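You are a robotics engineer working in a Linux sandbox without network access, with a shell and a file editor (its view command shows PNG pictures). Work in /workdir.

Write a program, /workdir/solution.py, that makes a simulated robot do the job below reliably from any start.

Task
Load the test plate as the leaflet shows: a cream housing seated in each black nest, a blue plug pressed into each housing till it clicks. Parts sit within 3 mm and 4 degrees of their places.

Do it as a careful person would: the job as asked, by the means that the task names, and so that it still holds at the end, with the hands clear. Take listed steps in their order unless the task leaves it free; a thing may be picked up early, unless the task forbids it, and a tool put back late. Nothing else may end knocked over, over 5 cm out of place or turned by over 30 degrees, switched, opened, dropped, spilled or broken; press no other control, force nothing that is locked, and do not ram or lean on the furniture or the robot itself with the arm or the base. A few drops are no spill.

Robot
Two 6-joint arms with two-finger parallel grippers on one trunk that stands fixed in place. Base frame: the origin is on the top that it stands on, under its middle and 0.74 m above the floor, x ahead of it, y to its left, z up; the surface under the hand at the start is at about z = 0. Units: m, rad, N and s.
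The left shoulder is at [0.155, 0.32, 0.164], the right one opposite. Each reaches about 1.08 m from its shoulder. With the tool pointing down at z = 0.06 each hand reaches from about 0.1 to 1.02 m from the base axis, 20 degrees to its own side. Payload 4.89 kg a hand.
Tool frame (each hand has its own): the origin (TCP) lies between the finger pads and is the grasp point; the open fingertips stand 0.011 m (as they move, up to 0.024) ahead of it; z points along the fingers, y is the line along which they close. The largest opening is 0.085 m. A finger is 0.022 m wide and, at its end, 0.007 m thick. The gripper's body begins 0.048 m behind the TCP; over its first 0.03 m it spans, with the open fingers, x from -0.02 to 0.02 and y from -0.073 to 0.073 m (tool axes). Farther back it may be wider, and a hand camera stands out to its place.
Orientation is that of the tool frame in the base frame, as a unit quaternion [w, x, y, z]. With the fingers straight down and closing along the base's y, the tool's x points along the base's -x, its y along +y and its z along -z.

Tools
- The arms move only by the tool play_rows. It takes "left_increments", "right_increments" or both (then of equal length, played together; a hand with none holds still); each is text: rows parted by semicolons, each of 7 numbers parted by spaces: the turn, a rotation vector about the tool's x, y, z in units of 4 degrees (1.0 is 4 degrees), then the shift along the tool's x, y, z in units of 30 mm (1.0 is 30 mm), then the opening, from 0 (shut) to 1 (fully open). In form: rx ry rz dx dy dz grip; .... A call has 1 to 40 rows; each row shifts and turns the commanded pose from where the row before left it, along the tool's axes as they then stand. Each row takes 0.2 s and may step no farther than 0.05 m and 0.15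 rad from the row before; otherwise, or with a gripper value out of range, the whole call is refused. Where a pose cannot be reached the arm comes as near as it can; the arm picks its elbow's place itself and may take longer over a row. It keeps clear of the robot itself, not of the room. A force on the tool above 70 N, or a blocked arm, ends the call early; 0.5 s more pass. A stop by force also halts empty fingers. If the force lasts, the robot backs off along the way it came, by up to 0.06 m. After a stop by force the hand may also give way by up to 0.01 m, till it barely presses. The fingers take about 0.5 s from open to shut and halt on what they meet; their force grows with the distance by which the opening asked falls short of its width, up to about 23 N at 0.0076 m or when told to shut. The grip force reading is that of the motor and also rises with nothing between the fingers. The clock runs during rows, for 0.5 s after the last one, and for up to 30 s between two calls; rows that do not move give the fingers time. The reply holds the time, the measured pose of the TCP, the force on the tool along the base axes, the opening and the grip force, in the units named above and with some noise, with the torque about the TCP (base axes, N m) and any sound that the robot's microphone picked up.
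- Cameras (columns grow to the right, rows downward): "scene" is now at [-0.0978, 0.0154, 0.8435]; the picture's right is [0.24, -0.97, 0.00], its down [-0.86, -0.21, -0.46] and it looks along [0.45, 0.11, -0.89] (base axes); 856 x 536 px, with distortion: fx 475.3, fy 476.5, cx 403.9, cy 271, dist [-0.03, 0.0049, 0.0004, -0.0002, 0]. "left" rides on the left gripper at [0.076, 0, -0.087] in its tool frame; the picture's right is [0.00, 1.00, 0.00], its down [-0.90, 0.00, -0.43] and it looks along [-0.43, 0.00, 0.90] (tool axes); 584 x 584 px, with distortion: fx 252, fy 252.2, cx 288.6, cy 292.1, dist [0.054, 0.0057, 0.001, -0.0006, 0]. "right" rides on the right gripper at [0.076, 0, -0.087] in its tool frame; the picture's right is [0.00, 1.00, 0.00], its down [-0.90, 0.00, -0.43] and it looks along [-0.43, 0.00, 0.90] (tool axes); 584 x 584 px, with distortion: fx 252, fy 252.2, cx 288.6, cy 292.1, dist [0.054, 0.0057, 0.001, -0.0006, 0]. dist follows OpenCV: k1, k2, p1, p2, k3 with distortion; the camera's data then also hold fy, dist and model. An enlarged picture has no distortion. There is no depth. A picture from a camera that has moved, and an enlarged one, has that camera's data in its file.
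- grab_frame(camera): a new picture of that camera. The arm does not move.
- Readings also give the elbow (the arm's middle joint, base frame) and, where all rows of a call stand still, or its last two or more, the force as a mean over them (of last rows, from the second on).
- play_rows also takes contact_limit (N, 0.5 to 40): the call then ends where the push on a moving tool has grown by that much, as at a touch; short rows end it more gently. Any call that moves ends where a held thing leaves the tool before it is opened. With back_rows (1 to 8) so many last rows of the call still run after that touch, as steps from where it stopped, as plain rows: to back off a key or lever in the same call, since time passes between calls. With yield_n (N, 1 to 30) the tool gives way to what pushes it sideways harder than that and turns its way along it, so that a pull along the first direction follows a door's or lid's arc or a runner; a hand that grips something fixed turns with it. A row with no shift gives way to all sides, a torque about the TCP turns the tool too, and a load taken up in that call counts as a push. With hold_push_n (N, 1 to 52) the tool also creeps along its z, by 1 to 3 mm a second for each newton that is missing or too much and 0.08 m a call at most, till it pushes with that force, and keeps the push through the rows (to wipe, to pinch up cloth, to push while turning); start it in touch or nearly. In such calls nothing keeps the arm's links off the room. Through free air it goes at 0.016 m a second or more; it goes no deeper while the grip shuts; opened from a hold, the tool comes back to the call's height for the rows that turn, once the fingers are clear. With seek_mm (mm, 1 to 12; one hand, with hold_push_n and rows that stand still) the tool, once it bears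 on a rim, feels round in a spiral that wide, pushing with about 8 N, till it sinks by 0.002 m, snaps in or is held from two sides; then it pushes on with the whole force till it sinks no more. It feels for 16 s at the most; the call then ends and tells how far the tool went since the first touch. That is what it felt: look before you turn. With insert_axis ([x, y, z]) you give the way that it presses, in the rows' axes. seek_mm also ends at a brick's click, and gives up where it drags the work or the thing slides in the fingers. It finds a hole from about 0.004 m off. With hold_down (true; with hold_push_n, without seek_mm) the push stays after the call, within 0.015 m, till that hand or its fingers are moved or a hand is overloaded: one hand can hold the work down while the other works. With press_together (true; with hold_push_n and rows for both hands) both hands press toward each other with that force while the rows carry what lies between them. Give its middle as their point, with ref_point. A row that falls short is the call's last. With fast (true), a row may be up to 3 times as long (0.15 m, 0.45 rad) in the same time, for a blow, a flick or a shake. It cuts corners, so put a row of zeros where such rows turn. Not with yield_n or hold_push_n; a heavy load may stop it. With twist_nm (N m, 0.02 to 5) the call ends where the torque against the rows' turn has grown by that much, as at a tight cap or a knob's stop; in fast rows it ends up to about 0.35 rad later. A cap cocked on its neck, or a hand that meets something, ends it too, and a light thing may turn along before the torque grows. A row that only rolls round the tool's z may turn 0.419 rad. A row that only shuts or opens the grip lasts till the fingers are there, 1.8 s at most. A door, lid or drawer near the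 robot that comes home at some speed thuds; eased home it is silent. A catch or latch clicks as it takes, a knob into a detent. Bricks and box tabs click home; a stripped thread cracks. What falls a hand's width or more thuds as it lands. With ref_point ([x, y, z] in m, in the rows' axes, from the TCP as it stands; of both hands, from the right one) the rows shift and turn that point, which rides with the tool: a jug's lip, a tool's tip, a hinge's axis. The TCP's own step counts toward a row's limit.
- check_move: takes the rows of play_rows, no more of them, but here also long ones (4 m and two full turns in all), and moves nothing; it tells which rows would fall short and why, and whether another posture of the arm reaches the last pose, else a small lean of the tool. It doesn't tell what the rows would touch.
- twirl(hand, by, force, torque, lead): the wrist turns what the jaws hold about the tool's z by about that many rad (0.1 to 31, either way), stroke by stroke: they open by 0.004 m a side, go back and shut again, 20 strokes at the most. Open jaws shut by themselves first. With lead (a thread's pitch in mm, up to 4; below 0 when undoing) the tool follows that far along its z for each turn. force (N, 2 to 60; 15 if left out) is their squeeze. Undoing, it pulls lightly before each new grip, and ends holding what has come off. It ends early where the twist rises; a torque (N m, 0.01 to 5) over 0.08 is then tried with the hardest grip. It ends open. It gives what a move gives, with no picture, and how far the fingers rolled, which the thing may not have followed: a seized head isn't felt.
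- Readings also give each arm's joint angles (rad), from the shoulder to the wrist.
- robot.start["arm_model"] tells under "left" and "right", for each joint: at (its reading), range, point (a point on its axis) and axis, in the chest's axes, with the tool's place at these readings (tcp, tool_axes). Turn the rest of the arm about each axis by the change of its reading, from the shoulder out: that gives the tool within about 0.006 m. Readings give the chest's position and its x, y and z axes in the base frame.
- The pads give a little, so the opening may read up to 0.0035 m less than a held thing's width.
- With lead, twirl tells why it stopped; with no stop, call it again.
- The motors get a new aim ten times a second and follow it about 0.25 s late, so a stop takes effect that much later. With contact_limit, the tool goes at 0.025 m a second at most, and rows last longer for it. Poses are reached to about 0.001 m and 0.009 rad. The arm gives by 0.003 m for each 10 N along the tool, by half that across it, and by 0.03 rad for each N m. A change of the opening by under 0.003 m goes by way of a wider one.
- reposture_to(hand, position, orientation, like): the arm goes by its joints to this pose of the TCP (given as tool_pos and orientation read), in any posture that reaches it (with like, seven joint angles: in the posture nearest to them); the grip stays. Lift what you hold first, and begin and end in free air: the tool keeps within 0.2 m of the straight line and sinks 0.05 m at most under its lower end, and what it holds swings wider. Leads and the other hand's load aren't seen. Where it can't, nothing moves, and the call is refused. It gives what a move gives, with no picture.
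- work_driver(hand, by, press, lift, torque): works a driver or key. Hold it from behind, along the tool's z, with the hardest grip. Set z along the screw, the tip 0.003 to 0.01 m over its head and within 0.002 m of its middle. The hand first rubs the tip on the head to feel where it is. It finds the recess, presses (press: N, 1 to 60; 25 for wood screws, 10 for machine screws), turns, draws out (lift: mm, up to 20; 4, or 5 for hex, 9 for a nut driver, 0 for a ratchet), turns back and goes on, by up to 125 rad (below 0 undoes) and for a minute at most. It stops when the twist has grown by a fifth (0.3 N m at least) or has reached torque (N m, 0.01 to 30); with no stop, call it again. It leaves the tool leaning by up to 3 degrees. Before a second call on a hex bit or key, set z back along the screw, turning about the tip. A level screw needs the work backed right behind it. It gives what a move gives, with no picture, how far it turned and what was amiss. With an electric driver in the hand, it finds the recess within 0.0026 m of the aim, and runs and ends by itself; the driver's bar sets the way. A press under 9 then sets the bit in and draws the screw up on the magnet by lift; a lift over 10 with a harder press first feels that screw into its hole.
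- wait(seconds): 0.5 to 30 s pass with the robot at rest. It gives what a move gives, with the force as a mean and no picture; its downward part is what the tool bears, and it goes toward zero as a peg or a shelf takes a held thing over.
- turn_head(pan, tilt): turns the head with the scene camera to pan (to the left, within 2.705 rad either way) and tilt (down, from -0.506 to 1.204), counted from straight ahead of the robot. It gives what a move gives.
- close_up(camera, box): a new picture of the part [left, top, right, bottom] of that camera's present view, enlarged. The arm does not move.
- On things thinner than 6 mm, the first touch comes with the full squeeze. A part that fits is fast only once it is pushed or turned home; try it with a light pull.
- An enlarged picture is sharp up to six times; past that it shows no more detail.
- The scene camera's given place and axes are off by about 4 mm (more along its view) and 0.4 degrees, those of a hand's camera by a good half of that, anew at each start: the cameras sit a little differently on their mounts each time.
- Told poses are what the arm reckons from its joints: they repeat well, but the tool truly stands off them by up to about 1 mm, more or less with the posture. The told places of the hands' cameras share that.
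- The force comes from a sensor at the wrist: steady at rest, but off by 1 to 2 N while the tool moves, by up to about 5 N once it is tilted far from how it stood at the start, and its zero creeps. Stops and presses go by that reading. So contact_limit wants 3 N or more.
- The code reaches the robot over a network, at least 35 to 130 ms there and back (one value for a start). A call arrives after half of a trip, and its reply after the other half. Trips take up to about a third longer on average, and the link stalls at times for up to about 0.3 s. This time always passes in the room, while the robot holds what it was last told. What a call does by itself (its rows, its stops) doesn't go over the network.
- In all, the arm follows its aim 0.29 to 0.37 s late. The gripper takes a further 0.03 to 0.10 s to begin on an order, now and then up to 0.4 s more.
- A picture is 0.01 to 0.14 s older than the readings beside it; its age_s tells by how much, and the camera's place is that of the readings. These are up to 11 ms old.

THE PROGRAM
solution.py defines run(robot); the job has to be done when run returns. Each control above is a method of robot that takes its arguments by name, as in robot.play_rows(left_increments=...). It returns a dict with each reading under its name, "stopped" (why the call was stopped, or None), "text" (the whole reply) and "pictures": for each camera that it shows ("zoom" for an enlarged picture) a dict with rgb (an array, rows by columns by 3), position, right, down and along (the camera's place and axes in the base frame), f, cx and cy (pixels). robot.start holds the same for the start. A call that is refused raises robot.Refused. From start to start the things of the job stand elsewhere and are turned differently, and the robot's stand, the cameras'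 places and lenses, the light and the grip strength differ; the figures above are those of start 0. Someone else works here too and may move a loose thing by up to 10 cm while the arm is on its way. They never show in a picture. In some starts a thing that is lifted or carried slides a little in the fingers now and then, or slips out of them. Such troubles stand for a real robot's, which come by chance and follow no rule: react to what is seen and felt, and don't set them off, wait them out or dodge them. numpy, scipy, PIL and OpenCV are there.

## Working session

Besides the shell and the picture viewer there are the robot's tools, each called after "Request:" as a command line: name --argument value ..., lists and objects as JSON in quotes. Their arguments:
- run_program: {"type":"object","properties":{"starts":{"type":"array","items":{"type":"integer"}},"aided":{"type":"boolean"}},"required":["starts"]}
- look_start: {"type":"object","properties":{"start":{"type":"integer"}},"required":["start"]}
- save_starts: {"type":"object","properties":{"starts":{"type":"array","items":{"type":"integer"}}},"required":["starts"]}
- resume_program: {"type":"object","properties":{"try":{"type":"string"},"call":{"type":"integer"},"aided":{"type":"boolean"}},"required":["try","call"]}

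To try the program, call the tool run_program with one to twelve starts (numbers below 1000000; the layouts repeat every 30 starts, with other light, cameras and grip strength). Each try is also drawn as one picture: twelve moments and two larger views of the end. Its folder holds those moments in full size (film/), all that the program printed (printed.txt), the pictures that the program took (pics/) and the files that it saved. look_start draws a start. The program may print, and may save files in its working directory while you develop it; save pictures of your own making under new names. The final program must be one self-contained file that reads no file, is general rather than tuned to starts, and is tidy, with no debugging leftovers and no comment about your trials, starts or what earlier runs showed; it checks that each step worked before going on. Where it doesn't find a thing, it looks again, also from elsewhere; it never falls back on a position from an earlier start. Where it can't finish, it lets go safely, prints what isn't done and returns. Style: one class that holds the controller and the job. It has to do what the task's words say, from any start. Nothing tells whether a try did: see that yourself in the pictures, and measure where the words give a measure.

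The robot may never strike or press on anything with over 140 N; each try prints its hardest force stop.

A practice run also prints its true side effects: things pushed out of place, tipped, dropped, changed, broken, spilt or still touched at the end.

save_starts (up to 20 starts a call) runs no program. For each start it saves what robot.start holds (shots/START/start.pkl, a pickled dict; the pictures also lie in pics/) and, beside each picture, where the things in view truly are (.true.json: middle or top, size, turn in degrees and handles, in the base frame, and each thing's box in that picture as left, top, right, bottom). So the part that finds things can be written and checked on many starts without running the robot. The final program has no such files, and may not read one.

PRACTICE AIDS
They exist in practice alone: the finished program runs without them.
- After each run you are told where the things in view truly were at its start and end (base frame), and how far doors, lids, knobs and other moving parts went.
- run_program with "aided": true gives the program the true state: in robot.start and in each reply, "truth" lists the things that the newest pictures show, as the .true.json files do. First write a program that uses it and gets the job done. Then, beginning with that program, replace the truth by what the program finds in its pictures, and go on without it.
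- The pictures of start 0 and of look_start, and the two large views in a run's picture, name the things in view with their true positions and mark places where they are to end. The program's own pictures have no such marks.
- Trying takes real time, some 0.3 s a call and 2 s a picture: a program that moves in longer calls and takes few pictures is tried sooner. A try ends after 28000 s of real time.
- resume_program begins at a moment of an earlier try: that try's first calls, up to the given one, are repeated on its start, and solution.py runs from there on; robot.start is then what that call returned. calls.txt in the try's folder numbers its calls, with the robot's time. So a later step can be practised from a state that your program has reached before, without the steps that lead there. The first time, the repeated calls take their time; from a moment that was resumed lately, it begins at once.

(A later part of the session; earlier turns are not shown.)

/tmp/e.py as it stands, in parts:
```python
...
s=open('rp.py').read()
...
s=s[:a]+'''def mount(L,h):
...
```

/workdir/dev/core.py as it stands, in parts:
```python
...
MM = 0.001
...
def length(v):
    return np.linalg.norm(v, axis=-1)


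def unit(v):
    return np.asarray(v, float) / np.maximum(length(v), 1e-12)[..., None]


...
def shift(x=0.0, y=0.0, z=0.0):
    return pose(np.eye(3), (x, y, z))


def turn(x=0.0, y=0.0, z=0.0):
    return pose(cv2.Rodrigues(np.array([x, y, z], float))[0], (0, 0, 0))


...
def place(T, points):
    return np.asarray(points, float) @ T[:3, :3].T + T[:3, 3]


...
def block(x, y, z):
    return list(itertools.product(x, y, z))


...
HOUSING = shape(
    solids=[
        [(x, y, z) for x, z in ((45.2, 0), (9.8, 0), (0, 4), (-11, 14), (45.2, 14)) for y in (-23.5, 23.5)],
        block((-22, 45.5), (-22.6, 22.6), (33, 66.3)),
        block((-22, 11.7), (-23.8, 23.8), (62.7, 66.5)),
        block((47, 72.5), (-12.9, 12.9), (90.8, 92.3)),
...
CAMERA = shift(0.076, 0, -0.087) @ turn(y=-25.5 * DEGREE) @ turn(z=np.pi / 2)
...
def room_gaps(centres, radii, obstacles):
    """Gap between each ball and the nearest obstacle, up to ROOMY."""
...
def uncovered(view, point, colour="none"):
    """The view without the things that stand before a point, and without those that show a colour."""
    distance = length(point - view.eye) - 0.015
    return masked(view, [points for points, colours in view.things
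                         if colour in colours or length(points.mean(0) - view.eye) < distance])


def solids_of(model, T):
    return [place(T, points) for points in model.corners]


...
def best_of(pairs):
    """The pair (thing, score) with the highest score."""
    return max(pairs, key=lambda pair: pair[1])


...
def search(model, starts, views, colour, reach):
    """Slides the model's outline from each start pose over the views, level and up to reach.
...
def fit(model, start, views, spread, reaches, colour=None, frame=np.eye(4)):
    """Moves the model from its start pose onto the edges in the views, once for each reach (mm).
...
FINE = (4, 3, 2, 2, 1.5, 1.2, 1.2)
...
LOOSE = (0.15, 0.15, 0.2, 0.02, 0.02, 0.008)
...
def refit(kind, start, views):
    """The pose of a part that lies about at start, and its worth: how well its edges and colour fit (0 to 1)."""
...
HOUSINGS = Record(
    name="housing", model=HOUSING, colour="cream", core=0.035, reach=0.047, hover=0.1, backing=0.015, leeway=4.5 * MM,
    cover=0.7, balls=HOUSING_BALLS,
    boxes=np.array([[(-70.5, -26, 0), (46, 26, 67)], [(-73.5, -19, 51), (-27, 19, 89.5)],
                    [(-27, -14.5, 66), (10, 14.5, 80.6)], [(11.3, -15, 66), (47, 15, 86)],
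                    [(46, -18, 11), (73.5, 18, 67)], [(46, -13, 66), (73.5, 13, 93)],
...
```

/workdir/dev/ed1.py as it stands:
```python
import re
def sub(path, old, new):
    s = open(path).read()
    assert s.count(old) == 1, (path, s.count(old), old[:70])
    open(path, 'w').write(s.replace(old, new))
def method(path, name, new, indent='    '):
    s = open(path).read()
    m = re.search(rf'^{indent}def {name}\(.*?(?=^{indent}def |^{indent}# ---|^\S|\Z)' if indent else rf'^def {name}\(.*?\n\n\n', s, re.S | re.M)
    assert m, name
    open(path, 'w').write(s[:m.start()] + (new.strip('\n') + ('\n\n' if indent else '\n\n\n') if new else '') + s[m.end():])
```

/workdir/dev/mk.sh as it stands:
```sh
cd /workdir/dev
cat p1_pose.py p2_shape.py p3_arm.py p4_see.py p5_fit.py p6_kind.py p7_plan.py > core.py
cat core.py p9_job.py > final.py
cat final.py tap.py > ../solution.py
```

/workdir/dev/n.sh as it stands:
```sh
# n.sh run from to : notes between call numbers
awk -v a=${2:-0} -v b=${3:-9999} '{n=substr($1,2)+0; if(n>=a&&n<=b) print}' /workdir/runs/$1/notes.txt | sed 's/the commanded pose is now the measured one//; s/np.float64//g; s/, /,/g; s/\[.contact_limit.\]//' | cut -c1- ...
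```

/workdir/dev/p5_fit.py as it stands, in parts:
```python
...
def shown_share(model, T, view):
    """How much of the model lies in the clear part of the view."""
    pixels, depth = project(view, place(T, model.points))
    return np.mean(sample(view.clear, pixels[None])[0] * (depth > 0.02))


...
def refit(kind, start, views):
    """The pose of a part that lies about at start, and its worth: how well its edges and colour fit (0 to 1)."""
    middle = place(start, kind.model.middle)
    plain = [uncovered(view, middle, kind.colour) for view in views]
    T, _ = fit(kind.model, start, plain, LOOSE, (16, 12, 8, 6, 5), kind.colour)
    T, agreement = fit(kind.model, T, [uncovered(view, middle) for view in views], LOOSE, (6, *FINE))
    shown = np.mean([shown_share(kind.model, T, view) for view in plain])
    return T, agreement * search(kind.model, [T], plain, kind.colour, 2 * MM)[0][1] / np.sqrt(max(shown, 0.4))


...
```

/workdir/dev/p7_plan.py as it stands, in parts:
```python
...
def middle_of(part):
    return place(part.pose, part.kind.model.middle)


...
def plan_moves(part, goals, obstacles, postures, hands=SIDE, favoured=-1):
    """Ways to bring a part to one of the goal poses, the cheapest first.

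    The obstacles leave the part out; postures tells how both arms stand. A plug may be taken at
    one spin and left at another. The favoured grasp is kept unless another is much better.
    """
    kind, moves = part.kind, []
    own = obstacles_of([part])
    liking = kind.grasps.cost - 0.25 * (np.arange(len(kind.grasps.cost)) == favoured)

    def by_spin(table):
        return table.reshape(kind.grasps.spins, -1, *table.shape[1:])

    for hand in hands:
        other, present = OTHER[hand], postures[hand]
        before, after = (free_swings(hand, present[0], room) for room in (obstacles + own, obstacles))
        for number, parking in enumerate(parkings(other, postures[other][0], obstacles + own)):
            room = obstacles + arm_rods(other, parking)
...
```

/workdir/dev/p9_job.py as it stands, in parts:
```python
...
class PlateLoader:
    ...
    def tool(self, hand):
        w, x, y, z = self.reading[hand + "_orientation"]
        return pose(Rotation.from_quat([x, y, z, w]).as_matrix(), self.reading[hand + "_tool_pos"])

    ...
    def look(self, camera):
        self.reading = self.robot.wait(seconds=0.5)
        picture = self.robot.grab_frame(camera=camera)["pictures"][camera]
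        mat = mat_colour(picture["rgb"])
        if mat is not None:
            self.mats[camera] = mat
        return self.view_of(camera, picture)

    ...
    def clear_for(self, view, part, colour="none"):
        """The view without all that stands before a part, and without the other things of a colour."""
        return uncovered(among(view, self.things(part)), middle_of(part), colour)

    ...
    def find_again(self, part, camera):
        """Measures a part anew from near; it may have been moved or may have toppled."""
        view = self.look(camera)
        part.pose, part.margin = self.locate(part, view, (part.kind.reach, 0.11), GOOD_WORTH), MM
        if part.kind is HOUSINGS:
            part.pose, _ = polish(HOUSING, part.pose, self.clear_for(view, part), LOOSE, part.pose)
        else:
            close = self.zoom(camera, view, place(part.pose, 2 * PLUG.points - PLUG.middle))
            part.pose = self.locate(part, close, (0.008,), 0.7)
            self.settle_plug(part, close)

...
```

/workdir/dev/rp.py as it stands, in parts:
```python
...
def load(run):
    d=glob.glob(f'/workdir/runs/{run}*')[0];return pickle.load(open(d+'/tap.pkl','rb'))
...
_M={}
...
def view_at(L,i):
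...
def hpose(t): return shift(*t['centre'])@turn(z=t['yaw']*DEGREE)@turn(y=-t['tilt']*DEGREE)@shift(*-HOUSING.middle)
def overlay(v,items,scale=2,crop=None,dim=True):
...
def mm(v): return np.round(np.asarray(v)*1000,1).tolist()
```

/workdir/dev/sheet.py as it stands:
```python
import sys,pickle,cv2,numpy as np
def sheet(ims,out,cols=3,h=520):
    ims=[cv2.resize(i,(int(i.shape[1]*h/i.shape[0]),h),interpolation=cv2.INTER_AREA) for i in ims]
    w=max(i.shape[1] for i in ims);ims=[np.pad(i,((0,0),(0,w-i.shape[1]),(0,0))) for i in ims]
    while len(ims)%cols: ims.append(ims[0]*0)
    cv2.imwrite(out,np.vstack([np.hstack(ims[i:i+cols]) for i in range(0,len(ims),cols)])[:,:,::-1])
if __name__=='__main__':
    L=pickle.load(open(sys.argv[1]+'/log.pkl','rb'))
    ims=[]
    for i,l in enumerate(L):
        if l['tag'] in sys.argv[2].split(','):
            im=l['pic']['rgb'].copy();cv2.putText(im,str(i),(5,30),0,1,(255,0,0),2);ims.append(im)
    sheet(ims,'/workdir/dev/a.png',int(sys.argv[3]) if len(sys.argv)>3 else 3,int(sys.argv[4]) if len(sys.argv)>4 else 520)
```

Request:
run_program --starts '[49,56,60,61,62,63,64,65,66,67,68,69]' --aided true

```text
start 49: the program ran to its end; ended at 376 s after 146 calls; force stops 0; side effects: none; picture: runs/030_start49/film.png
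truly, at the start (base frame, m): valve housing middle [0.208, 0.702, 0.06], turned -91.0 degrees; valve housing middle [0.305, 0.7, 0.06], turned -91.0 degrees; valve housing middle [0.402, 0.698, 0.06], turned -91.0 degrees; test plug middle [0.33, 0.226, 0.015], turned -120.0 degrees; test plug middle [0.208, 0.27, 0.013], turned 77.0 degrees; test plug middle [0.492, 0.23, 0.013], turned -101.0 degrees; retaining cap middle [0.388, 0.027, 0.012], turned 90.0 degrees; diaphragm middle [0.388, -0.04, 0.012], turned 90.0 degrees; retaining cap middle [0.318, 0.027, 0.012], turned 90.0 degrees; diaphragm middle [0.318, -0.04, 0.012], turned 90.0 degrees; plunger middle [0.388, -0.12, 0.018], turned 90.0 degrees; diaphragm tray middle [0.318, -0.005, 0.005], turned -90.0 degrees; plunger middle [0.318, -0.12, 0.018], turned 90.0 degrees; retaining cap middle [0.248, 0.027, 0.012], turned 90.0 degrees; diaphragm middle [0.248, -0.04, 0.012], turned 90.0 degrees; plunger holder middle [0.318, -0.12, 0.007], turned -90.0 degrees
truly, at the end (base frame, m): valve housing middle [0.335, 0.415, 0.083], turned -180.0 degrees; valve housing middle [0.336, 0.305, 0.083], turned -180.0 degrees; valve housing middle [0.335, 0.526, 0.083], turned 179.0 degrees; test plug middle [0.34, 0.526, 0.116], turned -32.0 degrees; test plug middle [0.341, 0.305, 0.116], turned 99.0 degrees; test plug middle [0.34, 0.415, 0.116], turned -33.0 degrees

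start 56: the program ran to its end; ended at 505 s after 208 calls; force stops 0; side effects: none; picture: runs/030_start56/film.png
truly, at the start (base frame, m): valve housing middle [0.256, 0.42, 0.06], turned -90.0 degrees; valve housing middle [0.353, 0.42, 0.06], turned -90.0 degrees; valve housing middle [0.2, 0.24, 0.052], turned -94.0 degrees; test plug middle [0.441, 0.048, 0.015], turned 176.0 degrees; test plug middle [0.507, -0.147, 0.013], turned -49.0 degrees; test plug middle [0.14, 0.07, 0.013], turned 106.0 degrees; pocket tray middle [0.353, 0.418, 0.011], turned -90.0 degrees; leaflet middle [0.632, 0.15, 0.133], turned -90.0 degrees; plug tray middle [0.328, -0.135, 0.006], turned -90.0 degrees; retaining cap middle [0.388, -0.273, 0.012], turned 90.0 degrees; retaining cap middle [0.318, -0.273, 0.012], turned 90.0 degrees
truly, at the end (base frame, m): valve housing middle [0.334, 0.116, 0.083], turned 179.0 degrees; valve housing middle [0.334, 0.004, 0.083], turned 179.0 degrees; valve housing middle [0.335, 0.227, 0.083], turned 180.0 degrees; test plug middle [0.34, 0.227, 0.116], turned -56.0 degrees; test plug middle [0.339, 0.004, 0.116], turned -49.0 degrees; test plug middle [0.339, 0.116, 0.116], turned 125.0 degrees
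setback: the plug has slipped out
setback: the hand doesn't get down to the plug
setback: the plug has slipped out

start 60: the program ran to its end; ended at 394 s after 160 calls; force stops 0; side effects: none; picture: runs/030_start60/film.png
truly, at the start (base frame, m): valve housing middle [0.104, 0.216, 0.052], turned 8.0 degrees; valve housing middle [0.307, 0.367, 0.06], turned -91.0 degrees; valve housing middle [0.483, 0.418, 0.057], turned 0.0 degrees; test plug middle [0.361, -0.152, 0.017], turned -5.0 degrees; test plug middle [0.103, 0.02, 0.013], turned 11.0 degrees; test plug middle [0.158, -0.005, 0.013], turned 151.0 degrees; leaflet middle [0.527, 0.042, 0.133], turned -90.0 degrees
truly, at the end (base frame, m): valve housing middle [0.286, 0.177, 0.083], turned 180.0 degrees; valve housing middle [0.283, -0.047, 0.083], turned 180.0 degrees; valve housing middle [0.285, 0.065, 0.083], turned 180.0 degrees; test plug middle [0.288, -0.047, 0.116], turned 40.0 degrees; test plug middle [0.29, 0.065, 0.116], turned 99.0 degrees; test plug middle [0.291, 0.176, 0.116], turned 150.0 degrees
setback: the plug isn't held as it should be

start 61: the program ran to its end; ended at 336 s after 135 calls; force stops 0; side effects: none; picture: runs/030_start61/film.png
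truly, at the start (base frame, m): valve housing middle [0.218, 0.42, 0.06], turned -93.0 degrees; valve housing middle [0.179, 0.219, 0.052], turned -123.0 degrees; valve housing middle [0.412, 0.411, 0.06], turned -93.0 degrees; test plug middle [0.138, -0.071, 0.013], turned 14.0 degrees; test plug middle [0.544, -0.173, 0.013], turned 92.0 degrees; test plug middle [0.187, -0.18, 0.013], turned -99.0 degrees; pocket tray middle [0.315, 0.414, 0.011], turned -93.0 degrees; leaflet middle [0.631, 0.159, 0.133], turned -89.0 degrees; plug tray middle [0.328, -0.135, 0.006], turned -90.0 degrees
truly, at the end (base frame, m): valve housing middle [0.335, 0.116, 0.083], turned -180.0 degrees; valve housing middle [0.335, 0.226, 0.083], turned 180.0 degrees; valve housing middle [0.335, 0.004, 0.083], turned 180.0 degrees; test plug middle [0.34, 0.226, 0.116], turned 78.0 degrees; test plug middle [0.34, 0.116, 0.116], turned 128.0 degrees; test plug middle [0.34, 0.004, 0.116], turned -77.0 degrees

start 62: the program ran to its end; ended at 384 s after 153 calls; force stops 0; side effects: none; picture: runs/030_start62/film.png
truly, at the start (base frame, m): valve housing middle [0.13, 0.67, 0.057], turned -129.0 degrees; valve housing middle [0.283, 0.797, 0.06], turned -90.0 degrees; valve housing middle [0.38, 0.798, 0.06], turned -90.0 degrees; test plug middle [0.217, 0.363, 0.013], turned 145.0 degrees; test plug middle [0.529, 0.29, 0.013], turned -88.0 degrees; test plug middle [0.456, 0.344, 0.013], turned 148.0 degrees; diaphragm middle [0.388, 0.06, 0.012], turned 90.0 degrees; plunger middle [0.388, -0.02, 0.018], turned 90.0 degrees; retaining cap middle [0.388, 0.127, 0.012], turned 90.0 degrees; diaphragm middle [0.318, 0.06, 0.012], turned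 90.0 degrees; plunger middle [0.318, -0.02, 0.018], turned 90.0 degrees; retaining cap middle [0.318, 0.127, 0.012], turned 90.0 degrees; diaphragm tray middle [0.318, 0.095, 0.005], turned -90.0 degrees; plunger holder middle [0.318, -0.02, 0.007], turned -90.0 degrees; pocket tray middle [0.283, 0.796, 0.011], turned -90.0 degrees; diaphragm middle [0.248, 0.06, 0.012], turned 90.0 degrees
truly, at the end (base frame, m): valve housing middle [0.334, 0.625, 0.083], turned 180.0 degrees; valve housing middle [0.335, 0.404, 0.083], turned -180.0 degrees; valve housing middle [0.334, 0.516, 0.083], turned -180.0 degrees; test plug middle [0.34, 0.405, 0.116], turned 32.0 degrees; test plug middle [0.339, 0.625, 0.116], turned 2.0 degrees; test plug middle [0.339, 0.516, 0.116], turned 148.0 degrees
setback: the plug isn't held as it should be

start 63: the program ran to its end; ended at 351 s after 136 calls; force stops 0; side effects: none; picture: runs/030_start63/film.png
truly, at the start (base frame, m): valve housing middle [0.163, 0.237, 0.052], turned 84.0 degrees; valve housing middle [0.364, 0.363, 0.06], turned -87.0 degrees; valve housing middle [0.461, 0.368, 0.06], turned -87.0 degrees; test plug middle [0.497, -0.022, 0.013], turned 167.0 degrees; test plug middle [0.482, 0.097, 0.013], turned 58.0 degrees; test plug middle [0.422, -0.217, 0.017], turned 88.0 degrees; leaflet middle [0.632, 0.1, 0.133], turned -90.0 degrees; pocket tray middle [0.364, 0.362, 0.011], turned -87.0 degrees; plug tray middle [0.331, -0.199, 0.006], turned -87.0 degrees
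truly, at the end (base frame, m): valve housing middle [0.334, 0.176, 0.083], turned -180.0 degrees; valve housing middle [0.335, 0.065, 0.083], turned 180.0 degrees; valve housing middle [0.334, -0.045, 0.083], turned 180.0 degrees; test plug middle [0.34, 0.065, 0.116], turned -148.0 degrees; test plug middle [0.339, 0.176, 0.116], turned 103.0 degrees; test plug middle [0.339, -0.045, 0.116], turned 107.0 degrees

start 64: the program ran to its end; ended at 466 s after 161 calls; force stops 0; side effects: none; picture: runs/030_start64/film.png
truly, at the start (base frame, m): valve housing middle [0.048, 0.69, 0.057], turned -131.0 degrees; valve housing middle [0.229, 0.657, 0.06], turned -96.0 degrees; valve housing middle [0.325, 0.648, 0.06], turned -96.0 degrees; test plug middle [0.395, 0.245, 0.013], turned 67.0 degrees; test plug middle [0.492, 0.17, 0.013], turned 53.0 degrees; test plug middle [0.133, 0.26, 0.013], turned -57.0 degrees; retaining cap middle [0.338, -0.023, 0.012], turned 90.0 degrees; plug tray middle [0.278, 0.115, 0.006], turned -90.0 degrees; retaining cap middle [0.268, -0.023, 0.012], turned 90.0 degrees; diaphragm middle [0.338, -0.09, 0.012], turned 90.0 degrees; diaphragm tray middle [0.268, -0.055, 0.005], turned -90.0 degrees; diaphragm middle [0.268, -0.09, 0.012], turned 90.0 degrees; retaining cap middle [0.198, -0.023, 0.012], turned 90.0 degrees
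truly, at the end (base frame, m): valve housing middle [0.285, 0.475, 0.083], turned -180.0 degrees; valve housing middle [0.285, 0.255, 0.083], turned 180.0 degrees; valve housing middle [0.285, 0.367, 0.083], turned -180.0 degrees; test plug middle [0.29, 0.255, 0.116], turned 57.0 degrees; test plug middle [0.29, 0.475, 0.116], turned 78.0 degrees; test plug middle [0.29, 0.367, 0.116], turned -11.0 degrees
setback: the plug can't be taken as planned

start 65: the program ran to its end; ended at 340 s after 135 calls; force stops 0; side effects: none; picture: runs/030_start65/film.png
truly, at the start (base frame, m): valve housing middle [0.226, 0.683, 0.06], turned -85.0 degrees; valve housing middle [0.322, 0.692, 0.06], turned -85.0 degrees; valve housing middle [0.419, 0.701, 0.06], turned -85.0 degrees; test plug middle [0.513, 0.161, 0.013], turned 78.0 degrees; test plug middle [0.204, 0.369, 0.013], turned 55.0 degrees; test plug middle [0.301, 0.103, 0.013], turned 16.0 degrees; retaining cap middle [0.388, 0.027, 0.012], turned 90.0 degrees; retaining cap middle [0.318, 0.027, 0.012], turned 90.0 degrees; diaphragm middle [0.388, -0.04, 0.012], turned 90.0 degrees; diaphragm middle [0.318, -0.04, 0.012], turned 90.0 degrees; diaphragm tray middle [0.318, -0.005, 0.005], turned -90.0 degrees; retaining cap middle [0.248, 0.027, 0.012], turned 90.0 degrees; plunger middle [0.388, -0.12, 0.018], turned 90.0 degrees; leaflet middle [0.618, 0.468, 0.133], turned -94.0 degrees; plunger middle [0.318, -0.12, 0.018], turned 90.0 degrees; plug tray middle [0.328, 0.165, 0.006], turned -90.0 degrees
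truly, at the end (base frame, m): valve housing middle [0.334, 0.527, 0.083], turned -180.0 degrees; valve housing middle [0.333, 0.416, 0.083], turned -180.0 degrees; valve housing middle [0.335, 0.305, 0.083], turned 180.0 degrees; test plug middle [0.339, 0.527, 0.116], turned 124.0 degrees; test plug middle [0.34, 0.305, 0.116], turned 54.0 degrees; test plug middle [0.338, 0.416, 0.116], turned 61.0 degrees

start 66: the program ran to its end; ended at 430 s after 128 calls; force stops 0; side effects: none; picture: runs/030_start66/film.png
truly, at the start (base frame, m): valve housing middle [0.221, 0.727, 0.06], turned -89.0 degrees; valve housing middle [0.167, 0.558, 0.051], turned -36.0 degrees; valve housing middle [0.415, 0.729, 0.06], turned -89.0 degrees; test plug middle [0.145, 0.258, 0.013], turned 59.0 degrees; test plug middle [0.489, 0.234, 0.013], turned -124.0 degrees; test plug middle [0.441, 0.335, 0.015], turned -125.0 degrees; retaining cap middle [0.388, 0.027, 0.012], turned 90.0 degrees; diaphragm middle [0.388, -0.04, 0.012], turned 90.0 degrees; plunger middle [0.388, -0.12, 0.018], turned 90.0 degrees; leaflet middle [0.612, -0.285, 0.133], turned -90.0 degrees; retaining cap middle [0.318, 0.027, 0.012], turned 90.0 degrees; diaphragm middle [0.318, -0.04, 0.012], turned 90.0 degrees; pocket tray middle [0.318, 0.727, 0.011], turned -89.0 degrees; diaphragm tray middle [0.318, -0.005, 0.005], turned -90.0 degrees; plunger middle [0.318, -0.12, 0.018], turned 90.0 degrees; plunger holder middle [0.318, -0.12, 0.007], turned -90.0 degrees
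truly, at the end (base frame, m): valve housing middle [0.335, 0.415, 0.083], turned -180.0 degrees; valve housing middle [0.334, 0.525, 0.083], turned -180.0 degrees; valve housing middle [0.334, 0.304, 0.083], turned -180.0 degrees; test plug middle [0.339, 0.304, 0.116], turned 14.0 degrees; test plug middle [0.489, 0.234, 0.013], turned -124.0 degrees; test plug middle [0.441, 0.335, 0.015], turned -125.0 degrees
setback: the plug can't be taken as planned
not done: no plug in nest 1
not done: no plug in nest 2

start 67: the program ran to its end; ended at 344 s after 141 calls; force stops 0; side effects: none; picture: runs/030_start67/film.png
truly, at the start (base frame, m): valve housing middle [0.135, 0.212, 0.052], turned -82.0 degrees; valve housing middle [0.284, 0.426, 0.06], turned -87.0 degrees; valve housing middle [0.38, 0.432, 0.06], turned -87.0 degrees; test plug middle [0.401, -0.128, 0.017], turned 154.0 degrees; test plug middle [0.19, -0.093, 0.013], turned -42.0 degrees; test plug middle [0.162, 0.062, 0.013], turned -128.0 degrees; leaflet middle [0.568, 0.238, 0.133], turned -86.0 degrees; pocket tray middle [0.284, 0.424, 0.011], turned -87.0 degrees; plug tray middle [0.394, -0.127, 0.006], turned -63.0 degrees
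truly, at the end (base frame, m): valve housing middle [0.284, 0.227, 0.083], turned -180.0 degrees; valve housing middle [0.285, 0.117, 0.083], turned -180.0 degrees; valve housing middle [0.285, 0.005, 0.083], turned -180.0 degrees; test plug middle [0.29, 0.005, 0.116], turned 177.0 degrees; test plug middle [0.289, 0.227, 0.116], turned 25.0 degrees; test plug middle [0.29, 0.117, 0.116], turned -128.0 degrees

start 68: the program ran to its end; ended at 349 s after 136 calls; force stops 0; side effects: none; picture: runs/030_start68/film.png
truly, at the start (base frame, m): valve housing middle [0.187, 0.283, 0.056], turned -97.0 degrees; valve housing middle [0.335, 0.417, 0.06], turned -90.0 degrees; valve housing middle [0.432, 0.417, 0.06], turned -90.0 degrees; test plug middle [0.31, -0.13, 0.017], turned 110.0 degrees; test plug middle [0.141, 0.084, 0.013], turned 174.0 degrees; test plug middle [0.48, 0.125, 0.013], turned -27.0 degrees; leaflet middle [0.632, 0.15, 0.133], turned -90.0 degrees; pocket tray middle [0.335, 0.415, 0.011], turned -90.0 degrees; plug tray middle [0.345, -0.128, 0.006], turned -107.0 degrees; retaining cap middle [0.388, -0.273, 0.012], turned 90.0 degrees
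truly, at the end (base frame, m): valve housing middle [0.334, 0.224, 0.083], turned 180.0 degrees; valve housing middle [0.334, 0.114, 0.083], turned 180.0 degrees; valve housing middle [0.335, 0.005, 0.083], turned 180.0 degrees; test plug middle [0.34, 0.005, 0.116], turned 132.0 degrees; test plug middle [0.339, 0.114, 0.116], turned 151.0 degrees; test plug middle [0.339, 0.224, 0.116], turned 17.0 degrees

start 69: the program ran to its end; ended at 356 s after 147 calls; force stops 0; side effects: none; picture: runs/030_start69/film.png
truly, at the start (base frame, m): valve housing middle [0.123, 0.26, 0.052], turned -105.0 degrees; valve housing middle [0.359, 0.408, 0.06], turned -88.0 degrees; valve housing middle [0.456, 0.411, 0.06], turned -88.0 degrees; test plug middle [0.213, 0.01, 0.013], turned -164.0 degrees; test plug middle [0.244, -0.069, 0.013], turned -140.0 degrees; test plug middle [0.443, 0.081, 0.013], turned -64.0 degrees; leaflet middle [0.626, 0.142, 0.133], turned -89.0 degrees; leaflet middle [0.612, -0.585, 0.133], turned -90.0 degrees; retaining cap middle [0.388, -0.273, 0.012], turned 90.0 degrees; diaphragm middle [0.388, -0.34, 0.012], turned 90.0 degrees; plunger middle [0.388, -0.42, 0.018], turned 90.0 degrees; pocket tray middle [0.359, 0.407, 0.011], turned -88.0 degrees; retaining cap middle [0.318, -0.273, 0.012], turned 90.0 degrees; diaphragm middle [0.318, -0.34, 0.012], turned 90.0 degrees; diaphragm tray middle [0.318, -0.305, 0.005], turned -90.0 degrees; plunger middle [0.318, -0.42, 0.018], turned 90.0 degrees
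truly, at the end (base frame, m): valve housing middle [0.335, 0.227, 0.083], turned 180.0 degrees; valve housing middle [0.335, 0.116, 0.083], turned 180.0 degrees; valve housing middle [0.334, 0.005, 0.083], turned -180.0 degrees; test plug middle [0.339, 0.005, 0.116], turned 174.0 degrees; test plug middle [0.34, 0.227, 0.116], turned -73.0 degrees; test plug middle [0.34, 0.116, 0.116], turned -63.0 degrees
```

```bash
cd /workdir/dev; echo == 66; sh n.sh 030_start66 0 9999 150 | grep -v "plate \[\|  grip\|  stop\|held hous\|place hous"; for r in 60 62 64; do echo == $r; grep -B4 -A3 RECOVER ../runs/030_start$r/notes.txt | sed 's/, /,/g' | cut -c1-150; done
```

```text
== 66
[18 t47] mounts {'left': ([-0.3,0.1,2.2],0.75),'right': ([-1.8,-0.2,1.7],0.82)}
[18 t47] identify [0.27,0.29,0.28,0.38,0.4,0.51]
[18 t47] found housing[416.8,726.1,54.6] y-89.4 t4.9 | err[1.8,-2.9,-5.4] y-89.0 t0
[18 t47] found housing[219.7,725.7,62.9] y-89.2 t7.5 | err[-1.3,-1.3,2.9] y-89.0 t0
[18 t47] found housing[164.5,557.3,46.3] y-36.0 t11.1 | err[-2.5,-0.7,-4.7] y-36.0 t11
[18 t47] found plug[443.2,332.9,16.3] y-0.1 t1.6 | err[2.2,-2.1,1.3] y-125.0 t11
[18 t47] found plug[144.2,260.5,8.9] y0.5 t5.1 | err[-0.8,2.5,-4.1] y59.0 t0
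[18 t47] found plug[490.3,234.9,10.9] y-0.3 t2.2 | err[1.3,0.9,-2.1] y-124.0 t0
[21 t71] mounts {'left': ([-0.3,0.1,2.2],0.75),'right': ([-1.8,-0.2,1.7],0.82)}
[25 t76] again plug[442.1,335.5,15.3] y0.0 t8.8 | err[1.1,0.5,0.3] y-125.0 t11 ([0.54],[]) ([0.73],[])
[25 t76] MOVE left housing [174.3,555.1] > None [530.5,160.0] cost 3.68 lean 50 g22 11.7s
[30 t100] again housing[170.0,563.7,48.8] y-40.6 t10.8 | err[3.0,5.7,-2.2] y-36.0 t11 ([0.32],[0.27,0.27,0.26])
[43 t138] again housing[540.9,163.5,51.0] y-176.2 t10.3 | err[-2.1,0.5,-0.0] y-178.0 t11 ([0.34],[0.34,0.34,0.21])
[43 t138] MOVE left housing [531.6,163.4] > 0 [336.2,526.5] cost 0.37 lean 10 g4 9.1s
[46 t156] again housing[541.6,162.8,52.0] y-177.6 t11.4 | err[-1.4,-0.2,1.0] y-178.0 t11 ([0.37],[0.37,0.37,0.22])
[60 t193] MOVE left housing [217.8,732.2] > 1 [335.1,414.4] cost 0.36 lean 7 g4 5.1s
[63 t204] again housing[221.8,726.2,60.0] y-89.3 t0.5 | err[0.8,-0.8,-0.0] y-89.0 t0 ([0.27],[0.43,0.3,0.26])
[77 t238] MOVE left housing [415.3,730.2] > 2 [335.2,304.2] cost 0.25 lean 5 g4 3.0s
[80 t246] again housing[417.4,722.1,68.2] y-88.7 t2.8 | err[2.4,-6.9,8.2] y-89.0 t0 ([0.3],[0.3,0.3,0.28])
[94 t285] MOVE left plug [440.1,335.6] > 0 [337.9,524.2] cost 0.49 lean 9 g5 9.3s
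[99 t300] again plug[488.5,234.7,14.7] y0.2 t4.3 | err[-0.5,0.7,1.7] y-124.0 t0 ([0.37],[0.46,0.36,0.34]) ([0.65],[0.65,0.46,0.44])
[99 t300] RECOVER RuntimeError: the plug can't be taken as planned
[101 t307] MOVE right plug [143.7,261.5] > 2 [338.1,303.3] cost 0.57 lean 5 g113 28.5s
[107 t348] again plug[144.9,258.4,14.0] y0.4 t0.0 | err[-0.1,0.4,1.0] y59.0 t0 ([0.57],[]) ([0.83],[])
[115 t364] held plug[337.5,303.8,169.9] y-179.4 t1.5 | err[0.5,0.8,-0.1] y14.0 t1 0.94 moved [0.7,0.5,1.4] [-0.2  1.1 -0. ]
[118 t372]   ran left [0.9,-0.1,7.2] [0.2,0.2,13.3] ['heard: snap'] 
[122 t377] place plug[339.0,304.6,116.5] y-179.8 t0.0 | err[-0.0,0.6,0.5] y14.0 t0 [0.54] 0.91
[122 t377] NO MOVE
[127 t401] again plug[489.0,234.7,14.7] y-0.5 t4.2 | err[0.0,0.7,1.7] y-124.0 t0 ([0.52],[]) ([0.61],[0.58,0.51,0.32])
[127 t401] NO MOVE
== 60
[81 t231] MOVE right plug [103.0,20.4] > 0 [290.6,176.7] cost 1.20 lean 25 g169 9.3s
[86 t246] again plug[103.0,20.3,14.0] y-0.0 t0.0 | err[0.0,0.3,1.0] y11.0 t0 ([0.58],[]) ([0.8],[])
[90 t253] again plug[103.1,20.6,14.0] y-0.1 t0.0 | err[0.1,0.6,1.0] y11.0 t0 ([0.54],[]) ([0.78],[])
[93 t260]   grip 0.0
[93 t260] RECOVER RuntimeError: the plug isn't held as it should be
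[95 t265] MOVE right plug [158.5,-5.5] > 0 [290.6,176.7] cost 0.32 lean 0 g437 9.0s
[100 t279] again plug[158.1,-5.5,14.0] y0.3 t0.0 | err[0.1,-0.5,1.0] y151.0 t0 ([0.56],[]) ([0.83],[])
[103 t286]   grip 0.0175
== 62
[117 t302] place plug[338.9,515.6,116.5] y-179.6 t0.0 | err[-0.1,-0.4,0.5] y148.0 t0 [0.57] 0.88
[117 t302] MOVE right plug [217.9,363.6] > 2 [339.8,404.1] cost 0.86 lean 11 g166 1.1s
[123 t316] again plug[217.2,363.0,14.0] y0.5 t0.0 | err[0.2,0.0,1.0] y145.0 t0 ([0.54],[]) ([0.82],[])
[126 t324]   grip 0.0
[126 t324] RECOVER RuntimeError: the plug isn't held as it should be
[128 t329] MOVE right plug [217.2,363.0] > 2 [339.8,404.1] cost 0.93 lean 11 g546 1.4s
[133 t338] again plug[157.2,332.4,14.7] y0.4 t4.6 | err[-0.8,0.4,1.7] y145.0 t0 ([-0.0],[0.47,0.44,0.36]) ([0.69],[0.71,0.52,0.44])
[137 t346] again plug[156.7,331.8,14.0] y0.5 t0.0 | err[-1.3,-0.2,1.0] y145.0 t0 ([0.51],[]) ([0.82],[])
== 64
[36 t142]   stop left [-0.1,0.5,5.3] [0.6,0.8,-1.0] [] ['contact_limit']
[40 t146] again housing[559.3,100.3,52.7] y179.7 t0.5 | err[-0.7,0.3,0.7] y180.0 t0 ([0.42],[])
[40 t146] MOVE left plug [394.9,242.0] > None [471.4,748.6] cost 3.18 lean 30 g503 26.3s
[45 t183] again plug[398.4,243.5,15.1] y-35.9 t7.1 | err[3.4,-1.5,2.1] y67.0 t0 ([0.29],[0.55,0.35,0.34]) ([0.73],[])
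[45 t183] RECOVER RuntimeError: the plug can't be taken as planned
[47 t189] MOVE left housing [49.8,690.6] > 0 [284.1,474.8] cost 0.80 lean 13 g114 10.8s
[51 t208] again housing[48.2,690.3,57.1] y-131.8 t5.7 | err[0.2,0.3,0.1] y-131.0 t6 ([0.38],[0.38,0.38,0.29])
[54 t220]   grip 0.0492
```

```bash
cd /workdir/dev; grep "again plug" ../runs/030_start60/notes.txt | cut -c1-110; cat > x.py <<'EOF'
from rp import *
L=load('030_start66');ims=[]
for i in (63,80,98):
    v=view_at(L,i);items=[]
    if i<90:
        t=min([t for t in v.truth if 'hous' in t['name']],key=lambda t:length(np.array(t['centre'])-v.tool[:3,3]));T=hpose(t)
        F,w=refit(HOUSINGS,T,[v]);print(i,w,fit(HOUSING,T,[v],LOOSE,(6,*FINE))[1],search(HOUSING,[F],[v],'cream',.002)[0][1],mm((F-T)[:3,3]));items=[(HOUSING,F,(255,0,0))]
    ims.append(np.vstack([overlay(v,items,1,None,False),np.dstack([(v.colours['cream' if i<90 else 'blue']*255).astype(np.uint8)]*3)]))
cv2.imwrite('/tmp/s.png',np.hstack(ims)[...,::-1])
EOF
python x.py
```

```text
[25 t69] again plug[158.5, -5.5, 14.0] y0.3 t0.0 | err[0.5, -0.5, 1.0] y151.0 t0 ([0.47], []) ([0.61], [0.72, 
[86 t246] again plug[103.0, 20.3, 14.0] y-0.0 t0.0 | err[0.0, 0.3, 1.0] y11.0 t0 ([0.58], []) ([0.8], [])
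[90 t253] again plug[103.1, 20.6, 14.0] y-0.1 t0.0 | err[0.1, 0.6, 1.0] y11.0 t0 ([0.54], []) ([0.78], [])
[100 t279] again plug[158.1, -5.5, 14.0] y0.3 t0.0 | err[0.1, -0.5, 1.0] y151.0 t0 ([0.56], []) ([0.83], [])
[121 t324] again plug[119.5, 86.3, 14.0] y-0.1 t0.0 | err[0.5, 0.3, 1.0] y10.0 t0 ([0.0], [0.6, 0.38, 0.36]) (
[125 t329] again plug[119.0, 86.7, 14.0] y-0.1 t0.0 | err[0.0, 0.7, 1.0] y10.0 t0 ([0.56], []) ([0.75], [])
[144 t363] again plug[361.9, -153.1, 14.0] y0.2 t0.0 | err[0.9, -1.1, -3.0] y-5.0 t0 ([0.52], []) ([0.71], [])
63 0.4291379405963779 0.48312298124235553 0.88759494 [0.9, -0.4, 0.1]
80 0.2946970826877544 0.47293023599196865 0.8543623 [-3.0, 0.6, 4.5]
```

View /tmp/s.png

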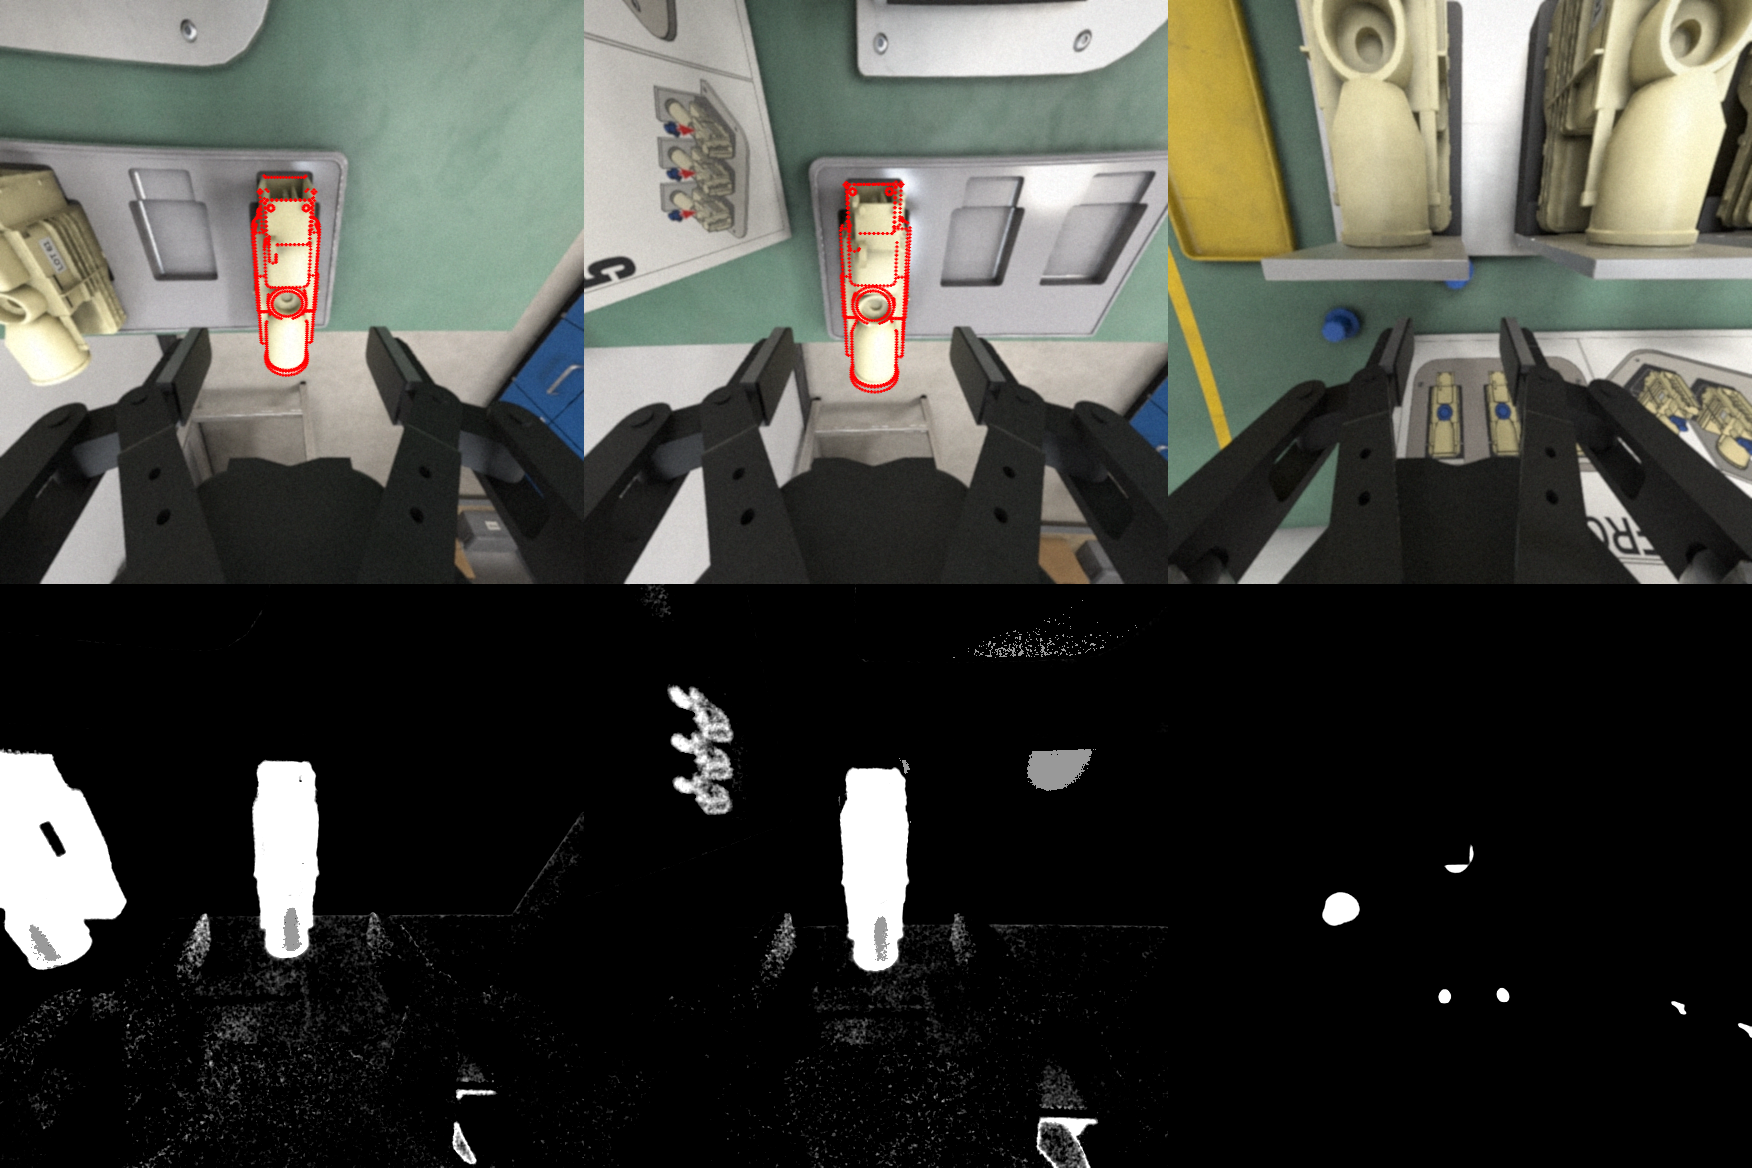

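```bash
cd /workdir/dev; cat > /tmp/e.py <<'EOF'
exec(open('ed1.py').read())
sub('p7_plan.py','''    liking = kind.grasps.cost - 0.25 * (np.arange(len(kind.grasps.cost)) == favoured)
''','''    eyes = (part.pose @ kind.grasps.tool @ shift(z=-kind.hover) @ CAMERA)[:, :3, 3]
    hidden_there = room_gaps(np.linspace(eyes, middle_of(part), 14)[:-1], 6 * MM, obstacles).min(0) < 0
    liking = kind.grasps.cost + 0.4 * hidden_there - 0.25 * (np.arange(len(eyes)) == favoured)
''')
sub('p5_fit.py','''    shown = np.mean([shown_share(kind.model, T, view) for view in plain])
''','''    twins = [points.mean(0) for points, colours in views[0].things if kind.colour in colours]
    if any(length(twin - place(T, kind.model.middle)) < 0.45 * kind.model.size.min() for twin in twins):
        return T, 0.0
    shown = np.mean([shown_share(kind.model, T, view) for view in plain])
''')
sub('p9_job.py','''        view = self.look(camera)
        part.pose, part.margin = self.locate''','''        view = self.look(camera)
        if shown_share(part.kind.model, part.pose, self.clear_for(view, part)) < 0.3:
            return
        part.pose, part.margin = self.locate''')
sub('p9_job.py','''        """Measures a part anew from near; it may have been moved or may have toppled."""''','''        """Measures a part anew from near, unless it is hidden; it may have been moved or may have toppled."""''')
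EOF
python /tmp/e.py; sh mk.sh; cat > hb2.py <<'EOF'
from rp import *
import re,sys,time
def cases():
    for d in sorted(glob.glob('/workdir/runs/0[23][90]_*')):
        if '020' in d or '039' in d: continue
        L=None
        for line in open(d+'/notes.txt'):
            m=re.match(r'\[(\d+) .*again housing\[(.*?)\].*err\[(.*?)\] y\S+ t(\S+)',line)
            if m and float(m[4])<30:
                L=L or pickle.load(open(d+'/tap.pkl','rb'));i=int(m[1]);c=np.array(eval(m[2]))*MM
                v=view_at(L,i);H=[t for t in v.truth if 'valve hous' in t['name']];t=min(H,key=lambda t:length(c-t['centre']))
                v.things=[(p,'cream') for o in H if o is not t for p in solids_of(HOUSING,hpose(o))];del v.colours['mat'],v.colours['black'],v.colours['white'],v.colours['blue'],v.rgb
                yield d[-11:]+f':{i}',v,hpose(t),eval(m[3])
        _M.clear()
from rp import _M
if __name__=='__main__':
    C=list(cases());pickle.dump(C,open('/tmp/hb2.pkl','wb'));print(len(C),sorted([(round(length(np.array(e)),1),n) for n,v,T,e in C])[::-1][:10])
EOF
python hb2.py; ls -la /tmp/hb2.pkl
```

```text
67 [(np.float64(11.0), '030_start66:80'), (np.float64(6.8), '030_start66:30'), (np.float64(4.1), '029_start49:37'), (np.float64(3.9), '030_start56:47'), (np.float64(3.8), '029_start75:64'), (np.float64(3.5), '030_start67:47'), (np.float64(3.3), '029_start75:29'), (np.float64(3.0), '029_start75:87'), (np.float64(2.5), '029_start71:63'), (np.float64(2.4), '029_start71:80')]
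-rw-r--r-- 1 agent agent 458542496 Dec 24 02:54 /tmp/hb2.pkl
```

```bash
cd /workdir/dev; cat > x.py <<'EOF'
from rp import *
import time,sys
C=pickle.load(open('/tmp/hb2.pkl','rb'))
def polish2(model, T, view, spread, frame, alongs, tips=(-0.1,0,0.1)):
    best = fit(model, T, [view], spread, FINE, None, frame)
    for _ in range(3):
        T, agreement = best
        middle, axis = place(T, model.middle), frame[:3, 1]
        ray = unit(middle - view.eye)
        starts = [shift(*middle + along * MM * ray + aside * MM * np.cross(ray, axis)) @ turn(*tip * axis) @ shift(*-middle) @ T
                  for along, aside, tip in block(alongs, (0,), tips) + block((0,), (-4, 4), (0,))]
        best = best_of([best, *(fit(model, start, [view], spread, FINE, None, frame) for start in starts)])
        if best[1] < agreement + 0.02: break
    return best
R={};rng=np.random.default_rng(0);t0=time.time()
for n,v,T,e in C:
    m=place(T,HOUSING.middle);S=shift(*m+rng.normal(0,(.003,.003,.005)))@turn(*rng.normal(0,.04,3))@shift(*-m)@T
    F,w=refit(HOUSINGS,S,[v]);u=uncovered(v,m)
    A=polish2(HOUSING,F,u,LOOSE,F,(-5,0,5));B=polish2(HOUSING,F,u,LOOSE,F,(-12,-6,0,6,12));G=fit(HOUSING,T,[u],LOOSE,FINE)
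    for k,(X,a) in (('refit',(F,w)),('A',A),('B',B),('true',G)): R.setdefault(k,[]).append((length(place(X,HOUSING.middle)-m)*1000,a))
for k,r in R.items():
    r=np.array(r);print(k,np.percentile(r[:,0],[50,80,90,95,100]).round(1),np.percentile(r[:,1],[0,10,50]).round(2))
print(time.time()-t0)
EOF
python x.py
```

```text
refit [1.3 3.6 4.9 5.5 6.2] [0.26 0.32 0.43]
A [1.1 1.7 2.2 3.3 8.1] [0.39 0.5  0.56]
B [ 1.1  1.7  2.2  3.4 12.7] [0.39 0.5  0.56]
true [1.1 1.6 2.1 2.6 4.1] [0.37 0.46 0.55]
212.0647509098053
```

```bash
rm /tmp/hb2.pkl
```

```text
(no output)
```

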